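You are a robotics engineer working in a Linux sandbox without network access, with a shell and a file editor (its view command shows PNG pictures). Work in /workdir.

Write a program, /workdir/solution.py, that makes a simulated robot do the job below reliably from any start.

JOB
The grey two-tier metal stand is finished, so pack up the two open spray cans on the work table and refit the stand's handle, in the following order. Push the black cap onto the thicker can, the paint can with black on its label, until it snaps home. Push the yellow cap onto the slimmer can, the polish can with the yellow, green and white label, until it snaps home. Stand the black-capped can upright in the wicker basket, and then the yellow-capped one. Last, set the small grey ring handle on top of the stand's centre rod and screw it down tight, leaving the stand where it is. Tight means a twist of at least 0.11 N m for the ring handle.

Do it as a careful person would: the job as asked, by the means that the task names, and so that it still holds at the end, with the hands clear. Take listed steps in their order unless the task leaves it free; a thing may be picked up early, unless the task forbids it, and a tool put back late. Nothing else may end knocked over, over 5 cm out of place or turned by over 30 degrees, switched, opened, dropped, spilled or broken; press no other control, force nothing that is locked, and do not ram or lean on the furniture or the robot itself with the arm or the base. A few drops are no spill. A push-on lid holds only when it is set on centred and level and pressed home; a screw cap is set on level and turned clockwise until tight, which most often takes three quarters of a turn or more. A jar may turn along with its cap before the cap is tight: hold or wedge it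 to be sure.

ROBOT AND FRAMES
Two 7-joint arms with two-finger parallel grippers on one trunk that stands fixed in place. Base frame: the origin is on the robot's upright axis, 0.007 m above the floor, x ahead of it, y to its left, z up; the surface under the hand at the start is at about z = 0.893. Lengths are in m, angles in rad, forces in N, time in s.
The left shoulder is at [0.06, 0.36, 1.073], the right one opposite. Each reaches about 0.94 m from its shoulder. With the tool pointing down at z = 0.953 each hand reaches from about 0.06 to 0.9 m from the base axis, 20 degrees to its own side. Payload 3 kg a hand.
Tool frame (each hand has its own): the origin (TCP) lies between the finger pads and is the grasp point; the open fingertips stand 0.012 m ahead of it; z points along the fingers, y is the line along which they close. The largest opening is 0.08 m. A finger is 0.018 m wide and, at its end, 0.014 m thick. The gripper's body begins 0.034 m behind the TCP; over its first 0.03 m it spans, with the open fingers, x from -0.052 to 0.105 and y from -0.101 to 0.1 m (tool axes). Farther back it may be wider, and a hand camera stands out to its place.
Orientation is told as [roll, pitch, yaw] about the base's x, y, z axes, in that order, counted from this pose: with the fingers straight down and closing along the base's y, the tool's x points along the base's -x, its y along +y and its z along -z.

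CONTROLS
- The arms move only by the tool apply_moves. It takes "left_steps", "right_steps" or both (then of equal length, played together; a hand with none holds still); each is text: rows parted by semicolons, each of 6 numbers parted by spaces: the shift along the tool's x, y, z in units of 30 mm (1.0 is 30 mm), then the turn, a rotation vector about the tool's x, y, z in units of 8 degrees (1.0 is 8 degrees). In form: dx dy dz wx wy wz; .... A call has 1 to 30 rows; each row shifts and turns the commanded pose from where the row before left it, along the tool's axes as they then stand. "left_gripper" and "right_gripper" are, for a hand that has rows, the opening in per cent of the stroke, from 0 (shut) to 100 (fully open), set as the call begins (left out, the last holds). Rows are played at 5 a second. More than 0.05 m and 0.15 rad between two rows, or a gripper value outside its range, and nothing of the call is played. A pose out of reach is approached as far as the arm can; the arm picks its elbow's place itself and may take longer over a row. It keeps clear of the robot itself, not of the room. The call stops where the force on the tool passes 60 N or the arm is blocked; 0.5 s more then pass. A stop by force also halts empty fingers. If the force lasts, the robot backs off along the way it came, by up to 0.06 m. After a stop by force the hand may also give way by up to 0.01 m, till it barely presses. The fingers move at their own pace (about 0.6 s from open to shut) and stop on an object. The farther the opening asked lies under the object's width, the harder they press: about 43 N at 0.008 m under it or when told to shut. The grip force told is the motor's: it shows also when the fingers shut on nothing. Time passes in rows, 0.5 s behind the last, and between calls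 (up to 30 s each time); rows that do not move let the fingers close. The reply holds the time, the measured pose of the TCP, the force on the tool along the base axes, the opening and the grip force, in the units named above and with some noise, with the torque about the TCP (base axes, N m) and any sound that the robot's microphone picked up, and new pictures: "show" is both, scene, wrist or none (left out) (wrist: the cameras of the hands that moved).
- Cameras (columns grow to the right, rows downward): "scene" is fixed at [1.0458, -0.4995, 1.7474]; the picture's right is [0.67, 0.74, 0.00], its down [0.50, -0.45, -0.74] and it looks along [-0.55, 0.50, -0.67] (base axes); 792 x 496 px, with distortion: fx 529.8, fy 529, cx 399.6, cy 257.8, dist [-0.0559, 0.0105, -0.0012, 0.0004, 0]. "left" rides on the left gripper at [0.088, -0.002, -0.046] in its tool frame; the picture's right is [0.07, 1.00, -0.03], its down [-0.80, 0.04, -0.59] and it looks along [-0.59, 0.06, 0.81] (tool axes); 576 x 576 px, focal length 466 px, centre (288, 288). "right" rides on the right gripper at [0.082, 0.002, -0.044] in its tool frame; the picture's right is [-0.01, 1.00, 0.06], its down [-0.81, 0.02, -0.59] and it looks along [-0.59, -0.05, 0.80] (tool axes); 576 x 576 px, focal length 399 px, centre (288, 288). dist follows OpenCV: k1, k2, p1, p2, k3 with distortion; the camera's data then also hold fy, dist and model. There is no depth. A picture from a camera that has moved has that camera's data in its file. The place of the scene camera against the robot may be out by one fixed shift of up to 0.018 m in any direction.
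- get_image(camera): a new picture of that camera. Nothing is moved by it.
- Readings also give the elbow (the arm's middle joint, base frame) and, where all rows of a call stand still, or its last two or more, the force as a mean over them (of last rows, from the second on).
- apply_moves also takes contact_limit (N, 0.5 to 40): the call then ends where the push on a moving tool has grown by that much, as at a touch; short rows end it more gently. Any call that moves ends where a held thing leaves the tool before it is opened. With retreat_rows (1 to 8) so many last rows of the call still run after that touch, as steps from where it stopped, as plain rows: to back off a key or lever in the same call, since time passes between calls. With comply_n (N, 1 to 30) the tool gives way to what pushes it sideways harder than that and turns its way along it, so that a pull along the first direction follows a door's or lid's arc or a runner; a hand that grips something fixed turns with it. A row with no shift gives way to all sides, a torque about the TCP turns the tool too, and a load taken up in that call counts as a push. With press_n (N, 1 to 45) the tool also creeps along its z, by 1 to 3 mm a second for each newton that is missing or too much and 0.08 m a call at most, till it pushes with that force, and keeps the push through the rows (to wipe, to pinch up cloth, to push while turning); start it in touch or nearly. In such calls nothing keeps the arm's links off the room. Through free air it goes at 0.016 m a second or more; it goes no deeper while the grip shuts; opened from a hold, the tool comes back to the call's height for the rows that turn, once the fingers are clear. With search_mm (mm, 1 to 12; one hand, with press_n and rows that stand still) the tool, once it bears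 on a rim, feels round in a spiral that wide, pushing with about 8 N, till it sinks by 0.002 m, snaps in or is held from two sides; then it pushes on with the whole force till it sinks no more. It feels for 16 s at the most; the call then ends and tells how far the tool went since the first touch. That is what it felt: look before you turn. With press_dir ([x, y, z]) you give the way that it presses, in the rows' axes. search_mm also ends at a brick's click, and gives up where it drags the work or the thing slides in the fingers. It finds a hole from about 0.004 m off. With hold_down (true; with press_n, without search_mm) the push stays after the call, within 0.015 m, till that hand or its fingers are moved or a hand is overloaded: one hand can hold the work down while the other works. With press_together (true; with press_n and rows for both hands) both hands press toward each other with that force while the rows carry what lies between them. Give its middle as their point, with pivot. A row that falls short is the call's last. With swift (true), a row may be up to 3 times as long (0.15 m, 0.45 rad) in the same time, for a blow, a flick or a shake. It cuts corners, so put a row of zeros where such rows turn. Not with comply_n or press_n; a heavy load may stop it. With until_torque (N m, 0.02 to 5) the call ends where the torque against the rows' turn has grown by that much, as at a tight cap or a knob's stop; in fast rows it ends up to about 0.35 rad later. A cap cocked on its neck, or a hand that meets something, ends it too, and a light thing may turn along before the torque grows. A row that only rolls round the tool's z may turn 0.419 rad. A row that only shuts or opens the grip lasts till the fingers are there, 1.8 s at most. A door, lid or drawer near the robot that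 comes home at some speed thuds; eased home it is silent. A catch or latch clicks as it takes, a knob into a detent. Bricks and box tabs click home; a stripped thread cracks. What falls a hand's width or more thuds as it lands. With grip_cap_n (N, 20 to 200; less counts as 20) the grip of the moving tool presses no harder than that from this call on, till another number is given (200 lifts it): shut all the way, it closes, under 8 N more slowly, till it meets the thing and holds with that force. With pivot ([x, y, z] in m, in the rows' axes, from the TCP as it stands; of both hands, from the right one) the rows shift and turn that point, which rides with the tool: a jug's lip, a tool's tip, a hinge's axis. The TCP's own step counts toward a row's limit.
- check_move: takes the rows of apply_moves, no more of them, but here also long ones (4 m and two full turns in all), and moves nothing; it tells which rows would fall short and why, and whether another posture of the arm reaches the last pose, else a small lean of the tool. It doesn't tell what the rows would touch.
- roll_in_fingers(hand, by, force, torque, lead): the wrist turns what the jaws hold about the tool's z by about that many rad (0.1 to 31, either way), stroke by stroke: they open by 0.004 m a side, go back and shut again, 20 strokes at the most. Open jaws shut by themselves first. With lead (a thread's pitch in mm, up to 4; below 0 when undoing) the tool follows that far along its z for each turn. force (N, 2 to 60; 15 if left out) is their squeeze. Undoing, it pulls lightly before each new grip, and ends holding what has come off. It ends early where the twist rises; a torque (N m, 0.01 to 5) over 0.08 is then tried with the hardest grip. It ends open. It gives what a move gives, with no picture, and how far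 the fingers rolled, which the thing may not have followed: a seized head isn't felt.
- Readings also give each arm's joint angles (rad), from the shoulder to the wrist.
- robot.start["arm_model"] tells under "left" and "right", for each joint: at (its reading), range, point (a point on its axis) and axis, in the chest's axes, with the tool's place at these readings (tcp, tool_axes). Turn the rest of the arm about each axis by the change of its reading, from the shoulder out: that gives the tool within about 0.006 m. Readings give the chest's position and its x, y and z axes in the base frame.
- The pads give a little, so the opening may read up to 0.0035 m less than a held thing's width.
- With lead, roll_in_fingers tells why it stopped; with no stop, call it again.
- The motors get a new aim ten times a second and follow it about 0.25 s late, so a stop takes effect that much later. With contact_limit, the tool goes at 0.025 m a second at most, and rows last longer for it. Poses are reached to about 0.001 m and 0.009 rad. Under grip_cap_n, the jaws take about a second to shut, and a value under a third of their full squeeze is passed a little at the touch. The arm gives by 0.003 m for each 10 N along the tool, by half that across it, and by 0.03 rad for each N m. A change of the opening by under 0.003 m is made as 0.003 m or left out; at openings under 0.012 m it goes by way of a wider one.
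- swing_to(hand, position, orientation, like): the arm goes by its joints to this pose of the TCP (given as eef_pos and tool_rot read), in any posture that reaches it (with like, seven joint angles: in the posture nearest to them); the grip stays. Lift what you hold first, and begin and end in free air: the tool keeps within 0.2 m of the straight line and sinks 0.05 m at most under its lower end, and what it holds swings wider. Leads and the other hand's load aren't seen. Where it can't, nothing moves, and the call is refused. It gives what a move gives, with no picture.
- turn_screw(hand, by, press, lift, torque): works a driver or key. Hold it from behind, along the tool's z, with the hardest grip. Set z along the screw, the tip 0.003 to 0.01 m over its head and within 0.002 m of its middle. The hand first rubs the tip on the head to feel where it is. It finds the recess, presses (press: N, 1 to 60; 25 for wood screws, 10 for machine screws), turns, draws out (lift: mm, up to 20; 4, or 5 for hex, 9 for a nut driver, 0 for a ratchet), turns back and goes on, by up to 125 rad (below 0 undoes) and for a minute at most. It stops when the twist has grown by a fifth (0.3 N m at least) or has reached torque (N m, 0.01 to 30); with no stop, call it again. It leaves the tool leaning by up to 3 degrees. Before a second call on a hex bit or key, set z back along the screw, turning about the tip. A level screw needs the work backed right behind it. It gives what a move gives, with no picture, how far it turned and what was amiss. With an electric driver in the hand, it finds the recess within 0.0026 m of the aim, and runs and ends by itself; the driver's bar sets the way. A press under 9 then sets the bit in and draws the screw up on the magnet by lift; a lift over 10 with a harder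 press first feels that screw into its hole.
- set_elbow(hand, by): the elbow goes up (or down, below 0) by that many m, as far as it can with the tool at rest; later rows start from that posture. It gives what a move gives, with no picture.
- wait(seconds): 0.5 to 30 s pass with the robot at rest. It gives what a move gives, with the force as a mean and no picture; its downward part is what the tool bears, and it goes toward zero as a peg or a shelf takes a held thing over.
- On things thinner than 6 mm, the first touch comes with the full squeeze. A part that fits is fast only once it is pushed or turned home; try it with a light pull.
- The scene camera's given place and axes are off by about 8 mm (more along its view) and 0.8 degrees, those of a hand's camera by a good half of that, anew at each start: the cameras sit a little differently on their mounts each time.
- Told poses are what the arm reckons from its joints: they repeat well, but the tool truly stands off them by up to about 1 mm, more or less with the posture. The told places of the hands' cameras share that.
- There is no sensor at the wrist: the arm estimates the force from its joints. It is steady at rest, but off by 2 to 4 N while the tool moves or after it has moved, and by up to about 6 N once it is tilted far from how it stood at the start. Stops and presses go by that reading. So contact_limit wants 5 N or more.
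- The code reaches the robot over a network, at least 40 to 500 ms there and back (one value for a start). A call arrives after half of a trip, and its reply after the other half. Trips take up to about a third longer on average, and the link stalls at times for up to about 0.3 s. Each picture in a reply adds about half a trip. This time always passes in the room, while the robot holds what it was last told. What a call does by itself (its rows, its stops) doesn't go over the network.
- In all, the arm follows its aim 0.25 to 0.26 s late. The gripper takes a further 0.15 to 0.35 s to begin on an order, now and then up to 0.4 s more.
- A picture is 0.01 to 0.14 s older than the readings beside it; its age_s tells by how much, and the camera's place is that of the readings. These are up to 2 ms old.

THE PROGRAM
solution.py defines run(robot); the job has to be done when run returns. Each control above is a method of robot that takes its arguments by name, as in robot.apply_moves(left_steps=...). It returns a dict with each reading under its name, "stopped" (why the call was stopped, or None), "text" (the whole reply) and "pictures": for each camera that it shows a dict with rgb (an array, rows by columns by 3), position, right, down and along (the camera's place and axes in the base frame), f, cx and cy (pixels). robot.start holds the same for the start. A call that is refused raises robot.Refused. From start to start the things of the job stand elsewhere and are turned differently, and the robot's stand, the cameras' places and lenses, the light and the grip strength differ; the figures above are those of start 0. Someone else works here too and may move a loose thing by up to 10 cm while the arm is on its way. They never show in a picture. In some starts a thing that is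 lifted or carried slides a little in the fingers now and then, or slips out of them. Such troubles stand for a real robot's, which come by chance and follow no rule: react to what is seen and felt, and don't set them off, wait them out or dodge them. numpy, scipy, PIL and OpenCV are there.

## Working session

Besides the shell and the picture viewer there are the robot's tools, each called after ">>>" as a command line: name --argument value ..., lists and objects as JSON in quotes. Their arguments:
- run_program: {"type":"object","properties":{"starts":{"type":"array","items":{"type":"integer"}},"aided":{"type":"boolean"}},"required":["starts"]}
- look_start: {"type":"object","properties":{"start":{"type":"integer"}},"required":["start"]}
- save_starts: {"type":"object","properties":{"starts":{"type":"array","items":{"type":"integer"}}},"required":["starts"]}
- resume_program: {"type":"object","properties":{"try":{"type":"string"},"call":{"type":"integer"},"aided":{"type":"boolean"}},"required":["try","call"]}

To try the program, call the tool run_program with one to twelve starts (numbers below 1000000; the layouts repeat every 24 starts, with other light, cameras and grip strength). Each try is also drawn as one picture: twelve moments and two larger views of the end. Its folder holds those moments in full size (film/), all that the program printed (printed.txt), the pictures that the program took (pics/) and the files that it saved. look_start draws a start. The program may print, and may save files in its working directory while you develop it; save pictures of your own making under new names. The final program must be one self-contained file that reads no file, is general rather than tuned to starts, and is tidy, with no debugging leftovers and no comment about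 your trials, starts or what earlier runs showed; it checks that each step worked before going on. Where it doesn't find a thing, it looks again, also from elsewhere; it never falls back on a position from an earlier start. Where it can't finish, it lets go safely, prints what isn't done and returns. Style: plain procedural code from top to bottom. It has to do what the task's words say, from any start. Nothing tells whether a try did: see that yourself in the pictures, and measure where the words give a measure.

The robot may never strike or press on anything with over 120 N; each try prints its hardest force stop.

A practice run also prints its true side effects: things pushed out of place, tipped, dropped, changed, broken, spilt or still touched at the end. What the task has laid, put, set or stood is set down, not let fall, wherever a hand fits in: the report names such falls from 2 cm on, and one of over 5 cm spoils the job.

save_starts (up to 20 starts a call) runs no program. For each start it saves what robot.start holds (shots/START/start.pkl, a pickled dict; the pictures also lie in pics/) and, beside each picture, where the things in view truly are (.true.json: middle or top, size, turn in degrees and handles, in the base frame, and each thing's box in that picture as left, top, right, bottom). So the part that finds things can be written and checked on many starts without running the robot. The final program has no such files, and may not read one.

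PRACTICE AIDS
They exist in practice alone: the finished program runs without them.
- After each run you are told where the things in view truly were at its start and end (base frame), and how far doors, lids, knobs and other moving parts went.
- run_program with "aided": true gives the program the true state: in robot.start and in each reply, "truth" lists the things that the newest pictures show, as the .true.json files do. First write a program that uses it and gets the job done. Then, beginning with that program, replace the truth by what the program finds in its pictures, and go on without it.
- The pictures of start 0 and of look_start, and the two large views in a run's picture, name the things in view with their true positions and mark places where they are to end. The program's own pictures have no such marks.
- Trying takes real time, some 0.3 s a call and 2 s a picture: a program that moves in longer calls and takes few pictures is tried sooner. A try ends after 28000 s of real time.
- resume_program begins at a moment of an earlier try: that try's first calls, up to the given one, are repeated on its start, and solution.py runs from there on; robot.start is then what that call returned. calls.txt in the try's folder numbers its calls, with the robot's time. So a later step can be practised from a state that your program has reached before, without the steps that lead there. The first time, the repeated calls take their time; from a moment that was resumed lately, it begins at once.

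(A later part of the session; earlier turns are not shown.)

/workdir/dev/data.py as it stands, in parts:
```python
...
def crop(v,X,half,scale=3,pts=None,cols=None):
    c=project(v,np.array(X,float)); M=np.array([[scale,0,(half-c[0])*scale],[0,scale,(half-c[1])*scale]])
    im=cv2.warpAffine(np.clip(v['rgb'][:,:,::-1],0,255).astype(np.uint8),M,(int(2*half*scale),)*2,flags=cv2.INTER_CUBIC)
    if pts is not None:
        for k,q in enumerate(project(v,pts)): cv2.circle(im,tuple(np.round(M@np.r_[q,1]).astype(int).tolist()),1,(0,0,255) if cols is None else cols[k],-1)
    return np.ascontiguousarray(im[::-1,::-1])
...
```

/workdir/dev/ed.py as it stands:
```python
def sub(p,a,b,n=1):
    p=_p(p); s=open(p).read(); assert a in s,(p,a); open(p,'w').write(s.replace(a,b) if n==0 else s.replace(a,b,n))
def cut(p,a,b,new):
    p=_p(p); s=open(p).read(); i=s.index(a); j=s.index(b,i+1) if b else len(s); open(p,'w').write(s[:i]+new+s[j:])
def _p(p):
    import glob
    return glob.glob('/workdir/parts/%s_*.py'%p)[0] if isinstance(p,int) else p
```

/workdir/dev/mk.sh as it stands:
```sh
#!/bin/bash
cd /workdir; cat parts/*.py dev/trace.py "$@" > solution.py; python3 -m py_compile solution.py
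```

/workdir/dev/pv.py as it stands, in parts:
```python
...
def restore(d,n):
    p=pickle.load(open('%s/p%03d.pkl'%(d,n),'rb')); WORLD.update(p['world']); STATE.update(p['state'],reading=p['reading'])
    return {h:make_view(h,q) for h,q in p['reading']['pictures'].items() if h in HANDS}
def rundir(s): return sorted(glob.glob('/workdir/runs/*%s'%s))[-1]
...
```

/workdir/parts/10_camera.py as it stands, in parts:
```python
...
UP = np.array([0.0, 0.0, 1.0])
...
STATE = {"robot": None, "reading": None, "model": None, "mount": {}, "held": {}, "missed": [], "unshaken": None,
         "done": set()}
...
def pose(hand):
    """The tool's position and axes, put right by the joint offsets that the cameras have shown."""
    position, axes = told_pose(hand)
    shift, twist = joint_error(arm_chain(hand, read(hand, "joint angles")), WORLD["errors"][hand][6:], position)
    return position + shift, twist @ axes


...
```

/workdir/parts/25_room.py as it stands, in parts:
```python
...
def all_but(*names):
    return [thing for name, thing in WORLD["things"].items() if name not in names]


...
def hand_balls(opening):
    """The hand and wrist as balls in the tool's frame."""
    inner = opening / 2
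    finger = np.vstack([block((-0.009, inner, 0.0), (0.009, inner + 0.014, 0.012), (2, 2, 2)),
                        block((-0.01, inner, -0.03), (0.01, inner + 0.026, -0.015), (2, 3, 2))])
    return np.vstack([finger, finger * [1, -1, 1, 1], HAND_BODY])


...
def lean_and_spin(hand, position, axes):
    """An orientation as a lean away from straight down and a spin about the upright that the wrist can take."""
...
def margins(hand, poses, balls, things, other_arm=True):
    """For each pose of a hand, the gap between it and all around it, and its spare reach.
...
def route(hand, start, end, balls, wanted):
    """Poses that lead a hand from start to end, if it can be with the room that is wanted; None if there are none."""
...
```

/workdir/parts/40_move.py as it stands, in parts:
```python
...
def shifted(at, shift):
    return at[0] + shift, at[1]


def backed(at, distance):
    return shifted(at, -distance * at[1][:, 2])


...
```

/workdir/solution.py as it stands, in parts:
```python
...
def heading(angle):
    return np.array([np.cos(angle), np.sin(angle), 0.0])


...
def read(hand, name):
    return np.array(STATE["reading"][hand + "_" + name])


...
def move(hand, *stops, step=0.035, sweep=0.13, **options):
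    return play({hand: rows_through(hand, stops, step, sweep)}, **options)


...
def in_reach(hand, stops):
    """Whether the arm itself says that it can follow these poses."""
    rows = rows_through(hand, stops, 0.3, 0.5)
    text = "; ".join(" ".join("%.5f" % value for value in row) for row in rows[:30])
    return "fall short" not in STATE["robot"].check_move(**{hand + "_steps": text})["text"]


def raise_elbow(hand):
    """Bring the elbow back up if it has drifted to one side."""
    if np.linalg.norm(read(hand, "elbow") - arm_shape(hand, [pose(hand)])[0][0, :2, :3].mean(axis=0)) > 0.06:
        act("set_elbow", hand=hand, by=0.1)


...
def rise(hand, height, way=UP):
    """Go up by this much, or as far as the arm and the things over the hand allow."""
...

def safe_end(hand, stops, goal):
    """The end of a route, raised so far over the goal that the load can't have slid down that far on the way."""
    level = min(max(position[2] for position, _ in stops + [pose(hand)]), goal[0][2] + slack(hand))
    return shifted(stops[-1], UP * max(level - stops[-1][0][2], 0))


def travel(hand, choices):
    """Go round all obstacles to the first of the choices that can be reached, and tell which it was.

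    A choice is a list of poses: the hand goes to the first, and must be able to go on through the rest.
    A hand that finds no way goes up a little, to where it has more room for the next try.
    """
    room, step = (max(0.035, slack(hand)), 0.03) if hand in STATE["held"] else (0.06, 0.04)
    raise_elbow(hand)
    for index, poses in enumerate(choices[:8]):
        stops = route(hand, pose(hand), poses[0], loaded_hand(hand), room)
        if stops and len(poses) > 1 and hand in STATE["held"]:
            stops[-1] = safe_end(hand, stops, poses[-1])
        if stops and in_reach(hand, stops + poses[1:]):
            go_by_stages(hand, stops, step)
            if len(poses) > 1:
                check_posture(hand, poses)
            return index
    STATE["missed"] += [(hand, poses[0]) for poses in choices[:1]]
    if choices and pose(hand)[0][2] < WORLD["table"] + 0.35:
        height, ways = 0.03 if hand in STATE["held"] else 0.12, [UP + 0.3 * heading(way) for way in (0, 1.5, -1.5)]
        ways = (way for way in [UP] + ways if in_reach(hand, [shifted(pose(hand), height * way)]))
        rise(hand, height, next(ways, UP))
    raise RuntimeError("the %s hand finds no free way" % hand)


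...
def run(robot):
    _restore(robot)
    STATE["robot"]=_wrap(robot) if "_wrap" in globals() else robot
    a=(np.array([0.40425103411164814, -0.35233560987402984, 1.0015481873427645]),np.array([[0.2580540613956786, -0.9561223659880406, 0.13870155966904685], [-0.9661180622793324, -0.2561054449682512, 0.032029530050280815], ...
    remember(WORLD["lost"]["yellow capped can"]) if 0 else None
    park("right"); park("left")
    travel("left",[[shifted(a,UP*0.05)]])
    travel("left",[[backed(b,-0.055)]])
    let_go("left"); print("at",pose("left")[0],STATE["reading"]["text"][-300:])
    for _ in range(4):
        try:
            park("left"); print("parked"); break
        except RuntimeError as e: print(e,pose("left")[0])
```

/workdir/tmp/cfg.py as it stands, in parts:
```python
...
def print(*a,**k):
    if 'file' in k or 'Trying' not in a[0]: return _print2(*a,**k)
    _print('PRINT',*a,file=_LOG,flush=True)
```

```bash
cd /workdir; tail -14 runs/068_start228/calls.txt; cd dev; python - <<'E'
from t_pack import *
from pv import restore,rundir
restore(rundir('066_start228'),105); a=pose('left')
restore(rundir('066_start228'),120); b=pose('left'); R=STATE['reading']
restore(rundir('064_start228'),224); STATE['reading']=R
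g=backed(b,-0.055)
print(margins('left',[shifted(a,UP*.05),g],hand_balls(.08),all_but()))
print(lean_and_spin('left',*a),lean_and_spin('left',*g),lean_and_spin('left',*b))
r=route('left',shifted(a,UP*.05),g,hand_balls(.08),0.06); print(r and [p[0].round(3) for p in r])
E
sed -n '/^def lean_and_spin/,/^def arm_chain/p' ../parts/25_room.py
```

```text
223 528.4 s apply_moves
224 529.2 s apply_moves
225 529.4 s check_move
226 531.9 s apply_moves
227 532.2 s check_move
228 538.8 s apply_moves
229 545.6 s apply_moves
230 547.6 s apply_moves
231 547.8 s check_move
232 548.0 s check_move
233 548.1 s check_move
234 548.2 s check_move
235 548.3 s check_move
236 549.3 s apply_moves
(array([0.0336, 0.0151]), array([-0.0023,  0.0881]))
(array([ 0.0321, -0.1392,  0.    ]), np.float64(-4.451028068324112)) (array([ 0.5332, -1.4801,  0.    ]), np.float64(-2.7968263936980464)) (array([ 0.5332, -1.4801,  0.    ]), np.float64(-2.7968263936980464))
[array([ 0.482, -0.242,  0.998]), array([ 0.482, -0.242,  0.998]), array([ 0.442, -0.24 ,  0.993])]
def lean_and_spin(hand, position, axes):
    """An orientation as a lean away from straight down and a spin about the upright that the wrist can take."""
    lean = unit(np.cross(-UP, axes[:, 2])) * np.arccos(np.clip(-axes[2, 2], -1, 1))
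    middle = bearing(position - 0.2 * axes[:, 2] - shoulder(hand)) + wrist_middle(hand)
    spin = bearing(-turn(-lean) @ axes[:, 0])
    if lean @ lean > 0.25 and abs(wrap(spin - middle)) > 2.0:
        middle += arm_shape(hand, [(position, axes)])[1][2][0]
    return lean, middle + wrap(spin - middle)


def wrist_middle(hand):
    model = STATE["model"][hand]
    return np.sign(model["axis"][6, 2]) * model["range"][6].mean()


def oriented(lean, spin):
    return turn(lean) @ turn(UP * spin) @ DOWNWARD


def dot(a, b):
    return np.sum(a * b, axis=-1, keepdims=True)


def angle_about(axis, start, end):
    return np.arctan2(dot(np.cross(start, end), axis), dot(start, end))[..., 0]


def arm_shape(hand, poses, elbow_way=UP):
    """The arm with its elbow pointing this way, for each pose of the tool.

    Gives its links as balls, the twist, bend and spin of its wrist, and how far (m) it stays within its reach.
    The balls are larger where the wrist is nearly straight, since its place is less sure there.
    """
    upper, lower, start = 0.3266, 0.3928, shoulder(hand)
    positions, axes = map(np.array, zip(*poses))
    along = axes[..., 2]
    back = positions - 0.207 * along
    outward = unit((back - start) * [1, 1, 0])
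    crank = usual = outward - (along - UP) * dot(outward, along) / (1.000001 - along[:, 2:])
    for _ in range(3):
        wrist = back - 0.088 * crank
        span, line = np.linalg.norm(wrist - start, axis=1, keepdims=True), unit(wrist - start)
        raised = unit(elbow_way - line * dot(line, elbow_way))
        dip = np.arccos(np.clip((span ** 2 + lower ** 2 - upper ** 2) / (2 * span * lower), -1, 1))
        forearm = line * np.cos(dip + 0.212) - raised * np.sin(dip + 0.212)
        across = forearm - dot(forearm, along) * along
        crank = unit(across + usual * np.maximum(0.7 - np.sqrt(dot(across, across)), 0))
    elbow = wrist - lower * (line * np.cos(dip) - raised * np.sin(dip))
    sideways, hinge = np.cross(raised, line), np.cross(crank, along)
    twist, bend = angle_about(forearm, sideways, hinge), angle_about(hinge, forearm, along)
    spin = wrap(angle_about(-along, crank, -axes[..., 0]) - wrist_middle(hand))
    spare = np.min([0.718 - span[:, 0], span[:, 0] - 0.26, dot(wrist - start, outward)[:, 0] - 0.12,
                    (2.4 - abs(twist)) / 10, (1.6 - abs(bend - 1.3)) / 10, (2.7 - abs(spin)) / 10], axis=0)
    middles = [elbow - 0.05 * sideways, elbow + 0.05 * sideways, wrist + 0.04 * crank]
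    middles += [wrist - np.sign(start[1]) * inward * hinge - behind * forearm for inward, behind in
                ((0, 0), (0.045, 0), (0.088, 0), (0.078, 0.07), (0.058, 0.14), (0.01, 0.2), (0, 0.26), (0, 0.32))]
    radii = np.outer(0.058 + 0.12 * np.maximum(0.75 - bend, 0), np.ones(len(middles)))
    return np.dstack([np.stack(middles, axis=1), radii]), (twist, bend, spin), spare


def effort(hand, poses):
    """How awkward each pose is for the arm, how far the hand has to spin for it, and how like a missed one it is."""
    _, (twist, bend, spin), spare = arm_shape(hand, [*poses, pose(hand)])
    lean = np.arccos(np.clip([-axes[2, 2] for _, axes in poses], -1, 1))
    strain = 0.25 * abs(twist) + np.maximum(abs(bend - 1.6) - 0.7, 0) + 0.03 * spin ** 2
    missed = [sum(side == hand and np.linalg.norm(at[0] - position) < 0.1 and np.sum(at[1] * axes) > 2.75
                  for side, at in STATE["missed"]) for position, axes in poses]
    return 0.25 * lean + missed + (strain + 0.05 * abs(spin - spin[-1]) + 15 * np.maximum(0.035 - spare, 0))[:-1]


def placed(balls, poses):
    """Balls in the tool's frame as they lie in the base frame, for each pose of the tool."""
    positions, axes = map(np.array, zip(*poses))
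    return np.dstack([positions[:, None] + balls[:, :3] @ axes.transpose(0, 2, 1),
                      np.tile(balls[:, 3], (len(poses), 1))])


def wrist_place(hand):
    return arm_chain(hand, read(hand, "joint angles"))[0][5]


def arm_as_it_is(hand, poses):
    """The arm's balls for each pose of the tool, if the elbow goes on pointing as it does now."""
    return arm_shape(hand, poses, read(hand, "elbow") - 0.55 * shoulder(hand) - 0.45 * wrist_place(hand))[0]


def mount_balls(hand):
    """The part of an arm that never moves, from its shoulder down."""
    return block(shoulder(hand), shoulder(hand) - UP * 0.25, (1, 1, 6), 0.075)


def arm_balls(hand):
    """A hand and its arm as they stand, as balls in the base frame."""
    at, upper = [pose(hand)], np.insert(np.linspace(shoulder(hand), read(hand, "elbow"), 6), 3, 0.075, axis=1)
    return np.vstack([upper, mount_balls(hand), placed(hand_balls(read(hand, "width")), at)[0],
                      arm_as_it_is(hand, at)[0]])


def ball_gaps(balls):
    """How far each ball in the base frame is from the things and the table."""
    gaps = [distance_to(thing, balls[..., :3]) for thing in all_but()] + [balls[..., 2] - WORLD["table"]]
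    return np.min(gaps, axis=0) - balls[..., 3]


def margins(hand, poses, balls, things, other_arm=True):
    """For each pose of a hand, the gap between it and all around it, and its spare reach.

    balls are the hand and its load in the tool's frame. Fingertips and loads may come down to the table.
    The table beyond the stand is taken to be full of tall things. The other arm's mount always counts.
    """
    arms, _, spare = arm_shape(hand, poses)
    both = np.hstack([placed(balls, poses), arms])
    points, radii = both[..., :3], both[..., 3]
    above = points[..., 2] - WORLD["table"]
    gaps = [np.where(radii > 0, above, 0.03 + 8 * above)] + [distance_to(thing, points) for thing in things]
    if "stand" in WORLD["things"]:
        beyond = max(0.6, WORLD["things"]["stand"]["position"][1] + 0.16)
        gaps.append(np.maximum(np.maximum(beyond - points[..., 1], 0.3 - points[..., 0]), above - 0.55))
    few, arm = both[:, ::-2], arm_balls(other_hand(hand))[::-2] if other_arm else mount_balls(other_hand(hand))[::2]
    apart = np.linalg.norm(few[:, :, None, :3] - arm[:, :3], axis=-1) - few[:, :, None, 3] - arm[:, 3]
    return np.minimum((np.min(gaps, axis=0) - radii).min(axis=1), apart.min(axis=(1, 2)) - 0.02), spare


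def between(hand, start, end, step, sweep):
    """Poses on the straight way from start to end, with the end but not the start.

    Where the two differ mainly by a turn about the upright, the tool's lean turns along, so that a load stays level.
    """
    (lean, spin), (end_lean, end_spin) = lean_and_spin(hand, *start), lean_and_spin(hand, *end)
    along = UP * (end_spin - spin)
    along *= abs(end_spin - spin) < LEVEL_TURN and np.linalg.norm(end_lean - turn(along) @ lean) < 0.25
    change = turn(-along) @ end_lean - lean
    angle = np.linalg.norm(change) + abs(end_spin - spin)
    count = int(np.ceil(max(1.0, np.linalg.norm(end[0] - start[0]) / step, angle / sweep)))
    return [(start[0] + k * (end[0] - start[0]),
             oriented(turn(k * along) @ (lean + k * change), spin + k * (end_spin - spin)))
            for k in np.arange(1, count + 1) / count]


def detours(start, end):
    """Pairs of places by which to go from start to end."""
    top = max(start[2], end[2])
    ways = [(start, end)] + [(start + UP * (level - start[2]), end + UP * (level - end[2]))
                             for level in top + np.arange(0, 0.42, 0.025)]
    chance = np.random.default_rng(0)
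    for size in np.linspace(0.03, 0.22, 260):
        first, last = (place + size * (chance.normal(size=3) * [1, 1, 0] + UP * chance.uniform(0, 1.6))
                       for place in (start, end))
        ways.append([(first, last), (first, first), (last, last), (first, end + (first - end) * UP)][len(ways) % 4])
    return ways


def route_cost(hand, places, room, wanted):
    """Short, low and roomy ways are cheap. For a load it counts more to stay low and well over the table."""
    cost = np.linalg.norm(np.diff(places, axis=0) * [1, 1, 2], axis=1).sum() + 0.6 * (room < 0.02)
    if hand not in STATE["held"]:
        return cost + 30 * (wanted - room)
    overhang = min(places[0][0], places[-1][0], near_edge() + 0.12) - min(place[0] for place in places)
    return cost + 7 * (wanted - room) + 10 * max(overhang, 0)


def route(hand, start, end, balls, wanted):
    """Poses that lead a hand from start to end, if it can be with the room that is wanted; None if there are none."""
    (first_gap, last_gap), spare = margins(hand, [start, end], balls, all_but())
    if last_gap < -0.003:
        return None
    ways = sorted(itertools.product(detours(start[0], end[0]), (wanted, 0.027, 0.012)),
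                  key=lambda way: route_cost(hand, [start[0], *way[0], end[0]], way[1], wanted))
    for (first, last), room in ways:
        stops = [start, (first, start[1]), (last, end[1]), end]
        for leg in (1, 0, 2):
            poses = between(hand, stops[leg], stops[leg + 1], 0.025, 0.25)
            gaps, spares = margins(hand, poses, balls, all_but())
            gone, left = (np.array([np.linalg.norm(at[0] - tip[0]) for at in poses]) for tip in (start, end))
            needed = np.minimum(room, np.minimum(first_gap + 5 * room * gone, last_gap + 5 * room * left) - 0.006)
            needed = np.maximum(needed, min(first_gap, last_gap, 0.006) - 0.001)
            if np.any(gaps < needed) or spares.min() < min(0.0, spare.min()) - 0.002:
                break
        else:
            return stops[1:]
    return None
```

```bash
cd /workdir; python - <<'E'
s=open('solution.py').read()
s=s.replace('''    travel("left",[[backed(b,-0.055)]])
''','''    move("left",*route("left",pose("left"),shifted(backed(b,-0.09),UP*0.03),hand_balls(.08),0.06)); raise_elbow("left")
    move("left",backed(b,-0.055),step=0.01,contact_limit=10); print("place",pose("left")[0],read("left","joint angles"))
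''')
open('solution.py','w').write(s)
E
```

```text
(no output)
```

>>> resume_program --try "064_start228" --call 224

```text
start 228: the program ran to its end; ended at 577 s after 18 calls; force stops 0; side effects: polish aerosol tipped; picture: runs/069_start228/film.png
truly, at the start (base frame, m): spray can middle [0.881, -0.223, 0.976], turned 12.0 degrees; furniture polish can middle [0.687, 0.069, 0.989], turned 179.0 degrees; wicker basket top [0.58, -0.586, 0.916], turned 73.0 degrees; two-tier stand middle [0.687, 0.245, 1.041], turned -9.0 degrees; lid middle [0.475, 0.039, 0.917], turned 97.0 degrees; lid middle [0.519, -0.158, 0.915], turned 50.0 degrees; ring handle middle [0.5, 0.151, 0.897], turned 31.0 degrees
truly, at the end (base frame, m): spray can middle [0.643, -0.529, 0.993], turned -30.0 degrees; furniture polish can middle [0.673, -0.399, 0.92], turned -102.0 degrees; wicker basket top [0.579, -0.587, 0.916], turned 73.0 degrees; two-tier stand middle [0.687, 0.245, 1.041], turned -9.0 degrees
place [ 0.41647663 -0.33026367  1.05502799] [ 1.082  1.293  1.302  0.105 -1.449  1.801 -3.276]
at [ 0.40873825 -0.33183464  1.09536498] _grasp_force: 0.1
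right_joint angles: [-0.23, -0.648, 0.017, 1.826, 0.016, 1.967, -0.211]
right_elbow: [-0.061, -0.3301, 1.375]
left joints allow a turn about the tool's z of: [0.524, -5.236]
chest position: [0.0, 0.0001, 1.0729]
chest axes: [[1.0, 0.0, 0.0], [0.0, 1.0, -0.0001], [0.0, 0.0001, 1.0]]
parked
```

```bash
cd /workdir; python - <<'E'
s=open('solution.py').read()
s=s.replace('''travel("left",[[shifted(a,UP*0.05)]])''','''travel("left",[[shifted(a,np.array([0.08,0.15,0.08]))]])''')
s=s.replace('''STATE["reading"]["text"][-300:])''','''[l for l in STATE["reading"]["text"].split("\\n") if "reach" in l])''')
open('solution.py','w').write(s)
E
```

```text
(no output)
```

>>> resume_program --try "064_start228" --call 224

```text
start 228: the program ran to its end; ended at 574 s after 19 calls; force stops 0; side effects: polish aerosol tipped; picture: runs/070_start228/film.png
truly, at the start (base frame, m): spray can middle [0.881, -0.223, 0.976], turned 12.0 degrees; furniture polish can middle [0.687, 0.069, 0.989], turned 179.0 degrees; wicker basket top [0.58, -0.586, 0.916], turned 73.0 degrees; two-tier stand middle [0.687, 0.245, 1.041], turned -9.0 degrees; lid middle [0.475, 0.039, 0.917], turned 97.0 degrees; lid middle [0.519, -0.158, 0.915], turned 50.0 degrees; ring handle middle [0.5, 0.151, 0.897], turned 31.0 degrees
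truly, at the end (base frame, m): spray can middle [0.643, -0.529, 0.993], turned -30.0 degrees; furniture polish can middle [0.673, -0.399, 0.92], turned -102.0 degrees; wicker basket top [0.579, -0.587, 0.916], turned 73.0 degrees; two-tier stand middle [0.687, 0.245, 1.041], turned -9.0 degrees
place [ 0.44132207 -0.24037505  0.99315528] [ 1.47   0.805 -0.222  1.485 -1.393  1.532 -0.871]
at [ 0.40053463 -0.25511084  0.99235386] ['left hand out of reach, approached as far as the arm can: row 3 (row 3: the arm would meet the other arm; short by 0.012 m and 0.0 rad)']
the left hand finds no free way [ 0.43653767 -0.25498902  1.11236848]
parked
```

```bash
cd /workdir/dev; cat > e_.py <<'E'
from ed import *
sub(40,'''        height, ways = 0.03 if hand in STATE["held"] else 0.12, [UP + 0.3 * heading(way) for way in (0, 1.5, -1.5)]
        ways = (way for way in [UP] + ways if in_reach(hand, [shifted(pose(hand), height * way)]))
        rise(hand, height, next(ways, UP))
''','''        get_clear(hand, 0.03 if hand in STATE["held"] else 0.12)
''')
sub(40,'''def safe_end(''','''def get_clear(hand, height):
    """Go up by this much, aslant if the robot itself bars the straight way."""
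    ways = [UP] + [UP + 0.3 * heading(angle) for angle in (0, np.pi / 2, -np.pi / 2)]
    rise(hand, height, next((way for way in ways if in_reach(hand, [shifted(pose(hand), height * way)])), UP))


def safe_end(''')
E
python e_.py; cd ..; python dev/lint.py; awk 'length>120{print FILENAME": "FNR}' parts/*.py; cat parts/*.py > solution.py; mkdir -p tmp/parts_071; cp parts/*.py tmp/parts_071/; python -c "import runpy; print('run' in runpy.run_path('solution.py'))"; wc -l solution.py; grep -n "open(\|pickle\|truth\|imwrite" solution.py
```

```text
unused run
True
2326 solution.py
```

>>> run_program --starts '[235,236,237,238,239,240,241,243,244,245,246,247]'

```text
start 235: the program ran to its end; ended at 831 s after 338 calls; force stops 0; side effects: none; picture: runs/071_start235/film.png
truly, at the start (base frame, m): spray can middle [0.861, -0.071, 0.991], turned -73.0 degrees; furniture polish can middle [0.641, -0.046, 1.0], turned -175.0 degrees; wicker basket top [0.554, -0.305, 0.909], turned -179.0 degrees; two-tier stand middle [0.473, 0.412, 1.051], turned -87.0 degrees
truly, at the end (base frame, m): spray can middle [0.647, -0.342, 0.999], turned 39.0 degrees; furniture polish can middle [0.523, -0.326, 1.008], turned -162.0 degrees; two-tier stand middle [0.48, 0.416, 1.051], turned -92.0 degrees; ring handle middle [0.48, 0.416, 1.236], turned -33.0 degrees; lid middle [0.523, -0.326, 1.101], turned 57.0 degrees; lid middle [0.647, -0.342, 1.083], turned 138.0 degrees
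Trying again, since the ring slipped out of the fingers.

start 236: the program ran to its end; ended at 1109 s after 497 calls; force stops 0; side effects: none; picture: runs/071_start236/film.png
truly, at the start (base frame, m): spray can middle [0.795, -0.013, 0.983], turned 10.0 degrees; furniture polish can middle [0.642, -0.128, 0.995], turned 53.0 degrees; wicker basket top [0.583, -0.333, 0.899], turned -176.0 degrees; two-tier stand middle [0.588, 0.379, 1.041], turned -3.0 degrees
truly, at the end (base frame, m): spray can middle [0.654, -0.364, 0.99], turned 31.0 degrees; furniture polish can middle [0.552, -0.338, 1.002], turned 98.0 degrees; two-tier stand middle [0.589, 0.381, 1.041], turned -4.0 degrees; ring handle middle [0.589, 0.381, 1.226], turned -36.0 degrees; lid middle [0.552, -0.338, 1.1], turned -65.0 degrees; lid middle [0.654, -0.364, 1.076], turned 68.0 degrees
Trying again, since the black cap slipped out of the fingers.
Trying again, since the black cap slipped out of the fingers.
Trying again, since the black cap is not where it should be.
Trying again, since the black capped can slipped out of the fingers.
Trying again, since the yellow cap has come loose.
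Trying again, since the yellow capped can slipped out of the fingers.
Trying again, since the yellow cap has come off its can.
Trying again, since the ring slipped out of the fingers.

start 237: the program ran to its end; ended at 591 s after 266 calls; force stops 0; side effects: none; picture: runs/071_start237/film.png
truly, at the start (base frame, m): spray can middle [0.896, -0.17, 0.996], turned 133.0 degrees; furniture polish can middle [0.774, -0.253, 0.998], turned -34.0 degrees; wicker basket top [0.554, -0.427, 0.915], turned 176.0 degrees; two-tier stand middle [0.583, 0.293, 1.057], turned -7.0 degrees
truly, at the end (base frame, m): spray can middle [0.463, -0.456, 1.004], turned 44.0 degrees; furniture polish can middle [0.587, -0.451, 1.006], turned -94.0 degrees; wicker basket top [0.554, -0.427, 0.915], turned 176.0 degrees; two-tier stand middle [0.584, 0.293, 1.057], turned -7.0 degrees; ring handle middle [0.584, 0.293, 1.243], turned -39.0 degrees; lid middle [0.463, -0.456, 1.087], turned 148.0 degrees; lid middle [0.587, -0.451, 1.092], turned 69.0 degrees

start 238: the program ran to its end; ended at 655 s after 294 calls; force stops 0; side effects: none; picture: runs/071_start238/film.png
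truly, at the start (base frame, m): spray can middle [0.7, -0.18, 0.989], turned -88.0 degrees; furniture polish can middle [0.742, -0.078, 1.005], turned 2.0 degrees; wicker basket top [0.559, -0.38, 0.914], turned 176.0 degrees; two-tier stand middle [0.613, 0.339, 1.056], turned 3.0 degrees
truly, at the end (base frame, m): spray can middle [0.492, -0.413, 0.997], turned -128.0 degrees; furniture polish can middle [0.589, -0.421, 1.013], turned -88.0 degrees; two-tier stand middle [0.611, 0.339, 1.056], turned -6.0 degrees; ring handle middle [0.611, 0.339, 1.242], turned -47.0 degrees; lid middle [0.492, -0.413, 1.075], turned 89.0 degrees; lid middle [0.589, -0.421, 1.107], turned -76.0 degrees

start 239: the program ran to its end; ended at 611 s after 257 calls; force stops 0; side effects: none; picture: runs/071_start239/film.png
truly, at the start (base frame, m): spray can middle [0.833, -0.074, 0.997], turned 140.0 degrees; furniture polish can middle [0.624, 0.134, 1.002], turned 23.0 degrees; wicker basket top [0.672, -0.492, 0.93], turned 77.0 degrees; two-tier stand middle [0.563, 0.419, 1.055], turned 97.0 degrees
truly, at the end (base frame, m): spray can middle [0.724, -0.436, 1.015], turned 117.0 degrees; furniture polish can middle [0.658, -0.5, 1.029], turned -2.0 degrees; wicker basket top [0.672, -0.492, 0.93], turned 77.0 degrees; two-tier stand middle [0.57, 0.419, 1.055], turned 96.0 degrees; ring handle middle [0.57, 0.419, 1.24], turned -34.0 degrees; lid middle [0.664, -0.493, 1.121], turned 36.0 degrees

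start 240: the program ran to its end; ended at 828 s after 336 calls; force stops 0; side effects: none; picture: runs/071_start240/film.png
truly, at the start (base frame, m): spray can middle [0.857, -0.113, 0.984], turned 68.0 degrees; furniture polish can middle [0.667, 0.19, 0.997], turned -24.0 degrees; wicker basket top [0.588, -0.272, 0.9], turned -177.0 degrees; two-tier stand middle [0.562, 0.425, 1.043], turned 105.0 degrees; wicker basket middle [0.588, -0.272, 0.953], turned -177.0 degrees; lid middle [0.527, -0.03, 0.919], turned 55.0 degrees
truly, at the end (base frame, m): spray can middle [0.679, -0.303, 0.991], turned 39.0 degrees; furniture polish can middle [0.496, -0.247, 1.004], turned -18.0 degrees; wicker basket top [0.588, -0.272, 0.9], turned -177.0 degrees; two-tier stand middle [0.563, 0.427, 1.043], turned 101.0 degrees; ring handle middle [0.563, 0.427, 1.228], turned 143.0 degrees; lid middle [0.496, -0.247, 1.103], turned 45.0 degrees
Trying again, since the yellow capped can slipped out of the fingers.
Trying again, since the ring slipped out of the fingers.

start 241: the program ran to its end; ended at 890 s after 390 calls; force stops 0; side effects: none; picture: runs/071_start241/film.png
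truly, at the start (base frame, m): spray can middle [0.891, 0.033, 0.994], turned 164.0 degrees; furniture polish can middle [0.772, 0.085, 0.994], turned -106.0 degrees; wicker basket top [0.763, -0.52, 0.93], turned 76.0 degrees; two-tier stand middle [0.496, 0.433, 1.052], turned 179.0 degrees
truly, at the end (base frame, m): spray can middle [0.826, -0.455, 1.013], turned 141.0 degrees; furniture polish can middle [0.739, -0.544, 1.025], turned -119.0 degrees; two-tier stand middle [0.503, 0.438, 1.052], turned 177.0 degrees; ring handle middle [0.503, 0.438, 1.237], turned -31.0 degrees
Trying again, since the black cap slipped out of the fingers.
Trying again, since the black capped can slipped out of the fingers.
Trying again, since the ring slipped out of the fingers.

start 243: the program ran to its end; ended at 618 s after 271 calls; force stops 0; side effects: none; picture: runs/071_start243/film.png
truly, at the start (base frame, m): spray can middle [0.934, -0.139, 0.989], turned -108.0 degrees; furniture polish can middle [0.799, -0.046, 1.002], turned 140.0 degrees; wicker basket top [0.545, -0.357, 0.91], turned 174.0 degrees; two-tier stand middle [0.608, 0.356, 1.052], turned -91.0 degrees
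truly, at the end (base frame, m): spray can middle [0.644, -0.409, 0.997], turned -2.0 degrees; furniture polish can middle [0.509, -0.372, 1.01], turned 129.0 degrees; two-tier stand middle [0.611, 0.358, 1.052], turned -94.0 degrees; ring handle middle [0.611, 0.358, 1.237], turned -39.0 degrees; lid middle [0.509, -0.372, 1.105], turned -165.0 degrees; lid middle [0.644, -0.409, 1.078], turned 178.0 degrees

start 244: the program ran to its end; ended at 604 s after 278 calls; force stops 0; side effects: none; picture: runs/071_start244/film.png
truly, at the start (base frame, m): spray can middle [0.903, -0.186, 0.979], turned 159.0 degrees; furniture polish can middle [0.787, 0.168, 0.981], turned -68.0 degrees; wicker basket top [0.626, -0.322, 0.899], turned -179.0 degrees; two-tier stand middle [0.72, 0.414, 1.04], turned 177.0 degrees; lid middle [0.575, -0.104, 0.916], turned 84.0 degrees
truly, at the end (base frame, m): spray can middle [0.561, -0.359, 0.987], turned 68.0 degrees; furniture polish can middle [0.662, -0.343, 0.989], turned -161.0 degrees; two-tier stand middle [0.717, 0.404, 1.04], turned 168.0 degrees; lid middle [0.561, -0.359, 1.07], turned 20.0 degrees; ring handle middle [0.717, 0.404, 1.226], turned -49.0 degrees

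start 245: the program ran to its end; ended at 624 s after 274 calls; force stops 0; side effects: none; picture: runs/071_start245/film.png
truly, at the start (base frame, m): spray can middle [0.673, 0.03, 0.977], turned -156.0 degrees; furniture polish can middle [0.837, 0.019, 0.996], turned 167.0 degrees; wicker basket top [0.717, -0.552, 0.92], turned 94.0 degrees; two-tier stand middle [0.499, 0.38, 1.043], turned -175.0 degrees; ring handle middle [0.537, 0.187, 0.899], turned 44.0 degrees; lid middle [0.582, 0.037, 0.921], turned 41.0 degrees
truly, at the end (base frame, m): spray can middle [0.765, -0.479, 0.995], turned 166.0 degrees; furniture polish can middle [0.707, -0.567, 1.026], turned 160.0 degrees; wicker basket top [0.717, -0.552, 0.92], turned 94.0 degrees; two-tier stand middle [0.501, 0.379, 1.043], turned -174.0 degrees; ring handle middle [0.501, 0.379, 1.228], turned -31.0 degrees

start 246: the program ran to its end; ended at 778 s after 293 calls; force stops 0; side effects: none; picture: runs/071_start246/film.png
truly, at the start (base frame, m): spray can middle [0.875, -0.064, 1.001], turned 116.0 degrees; furniture polish can middle [0.658, 0.17, 1.01], turned 60.0 degrees; wicker basket top [0.609, -0.327, 0.913], turned -174.0 degrees; two-tier stand middle [0.449, 0.377, 1.055], turned 171.0 degrees; wicker basket middle [0.609, -0.327, 0.971], turned -174.0 degrees
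truly, at the end (base frame, m): spray can middle [0.552, -0.348, 1.009], turned -2.0 degrees; furniture polish can middle [0.694, -0.302, 1.018], turned 61.0 degrees; wicker basket top [0.609, -0.327, 0.913], turned -174.0 degrees; two-tier stand middle [0.452, 0.378, 1.055], turned 171.0 degrees; ring handle middle [0.452, 0.378, 1.24], turned -28.0 degrees; lid middle [0.552, -0.348, 1.099], turned -4.0 degrees

start 247: the program ran to its end; ended at 643 s after 259 calls; force stops 0; side effects: none; picture: runs/071_start247/film.png
truly, at the start (base frame, m): spray can middle [0.874, -0.1, 0.99], turned 86.0 degrees; furniture polish can middle [0.647, 0.089, 0.996], turned -38.0 degrees; wicker basket top [0.539, -0.306, 0.907], turned -175.0 degrees; two-tier stand middle [0.578, 0.265, 1.049], turned -84.0 degrees; wicker basket middle [0.539, -0.306, 0.964], turned -175.0 degrees; lid middle [0.477, -0.15, 0.926], turned 71.0 degrees
truly, at the end (base frame, m): spray can middle [0.474, -0.282, 0.998], turned 159.0 degrees; furniture polish can middle [0.569, -0.267, 1.004], turned -19.0 degrees; wicker basket top [0.539, -0.306, 0.907], turned -175.0 degrees; two-tier stand middle [0.58, 0.265, 1.049], turned -83.0 degrees; ring handle middle [0.58, 0.265, 1.235], turned -39.0 degrees; lid middle [0.474, -0.282, 1.083], turned -179.0 degrees; lid middle [0.569, -0.267, 1.096], turned 116.0 degrees
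```

```bash
cd /workdir; cat > dev/ends.py <<'E'
import sys,glob
from PIL import Image,ImageDraw
D=sorted(glob.glob('/workdir/runs/%s_start*'%sys.argv[1])); W,H=520,300
M=Image.new('RGB',(3*W,(len(D)+2)//3*H))
for k,d in enumerate(D):
    im=Image.open(sorted(glob.glob(d+'/film/*.png'))[-1]).convert('RGB').crop((20,42,640,400)).resize((W,H))
    ImageDraw.Draw(im).text((4,4),d[-3:],fill=(255,0,0)); M.paste(im,(k%3*W,k//3*H))
M.save('/workdir/tmp/ends_%s.png'%sys.argv[1])
E
python dev/ends.py 071; cat runs/071_start236/printed.txt | wc -l; grep -h "Not done\|Giving\|While" runs/071_*/printed.txt; tail -3 runs/071_start236/calls.txt; sed -n '/^def screw_by/,$p' parts/80_ring.py
```

```text
8
495 1099.8 s check_move
496 1103.8 s apply_moves
497 1109.1 s swing_to
def screw_by(angle, sweep):
    """Turn the ring on by this angle; tells whether it came tight before that.

    The push keeps the light stand from turning along. One rise of the twist may be noise; five in a row are not.
    """
    stand, rises = in_frame(known("stand"), pose("left")), 0
    end = lean_and_spin("left", *pose("left"))[1] - angle
    for _ in range(20):
        remaining = lean_and_spin("left", *pose("left"))[1] - end
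        if rises == 5 or (remaining < 0.05 and not rises):
            break
        press("left", SCREW_PUSH, still(5))
        rows = turning_rows(stand, 0.14, 0.02) if rises else turning_rows(stand, remaining, sweep)[:30]
        stopped = press("left", SCREW_PUSH, rows, until_torque=TIGHT if rises else 0.8 * TIGHT)["stopped"]
        rises = rises + 1 if "torque" in (stopped or "") else 0
        if not rises:
            press("left", 1, still(8))
    return rises == 5


def screw_ring():
    """Screw the ring down in half turns, with the fingers across its loop and the palm on top of it.

    The last ones are slow, since the stand turns along for as long as the hand takes to stop.
    """
    ring = WORLD["things"].pop("ring", None) or find_ring_on_rod()
    middle = rod_top() + UP * (HUB_END + RING_RADIUS + WIRE_RADIUS + PALM[0, 2])
    end = bearing(shoulder("right") - middle) + 0.27
    for stroke, angle in enumerate([(bearing(ring["axes"][:, 2]) - end) % np.pi] + [np.pi] * 8):
        at = (middle, oriented([0, 0, 0], end + angle))
        move("left", shifted(pose("left"), UP * 0.004), shifted(at, UP * 0.008), sweep=0.14)
        touched = touch_down("left", at, 0.012)
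        if not touched or abs(set_fingers("left", 0.0) - 2 * (RING_RADIUS + WIRE_RADIUS)) > 0.008:
            let_go("left", distance=0.06)
            raise RuntimeError("the fingers did not close across the ring's loop")
        middle = np.append(middle[:2], pose("left")[0][2])
        if screw_by(angle, 0.112 if stroke < 4 else 0.03):
            STATE["done"].add("tight")
            break
        set_fingers("left", WIDE_OPEN)
    let_go("left", distance=0.09)
    if "tight" not in STATE["done"]:
        raise LookupError("the ring did not come tight")
```

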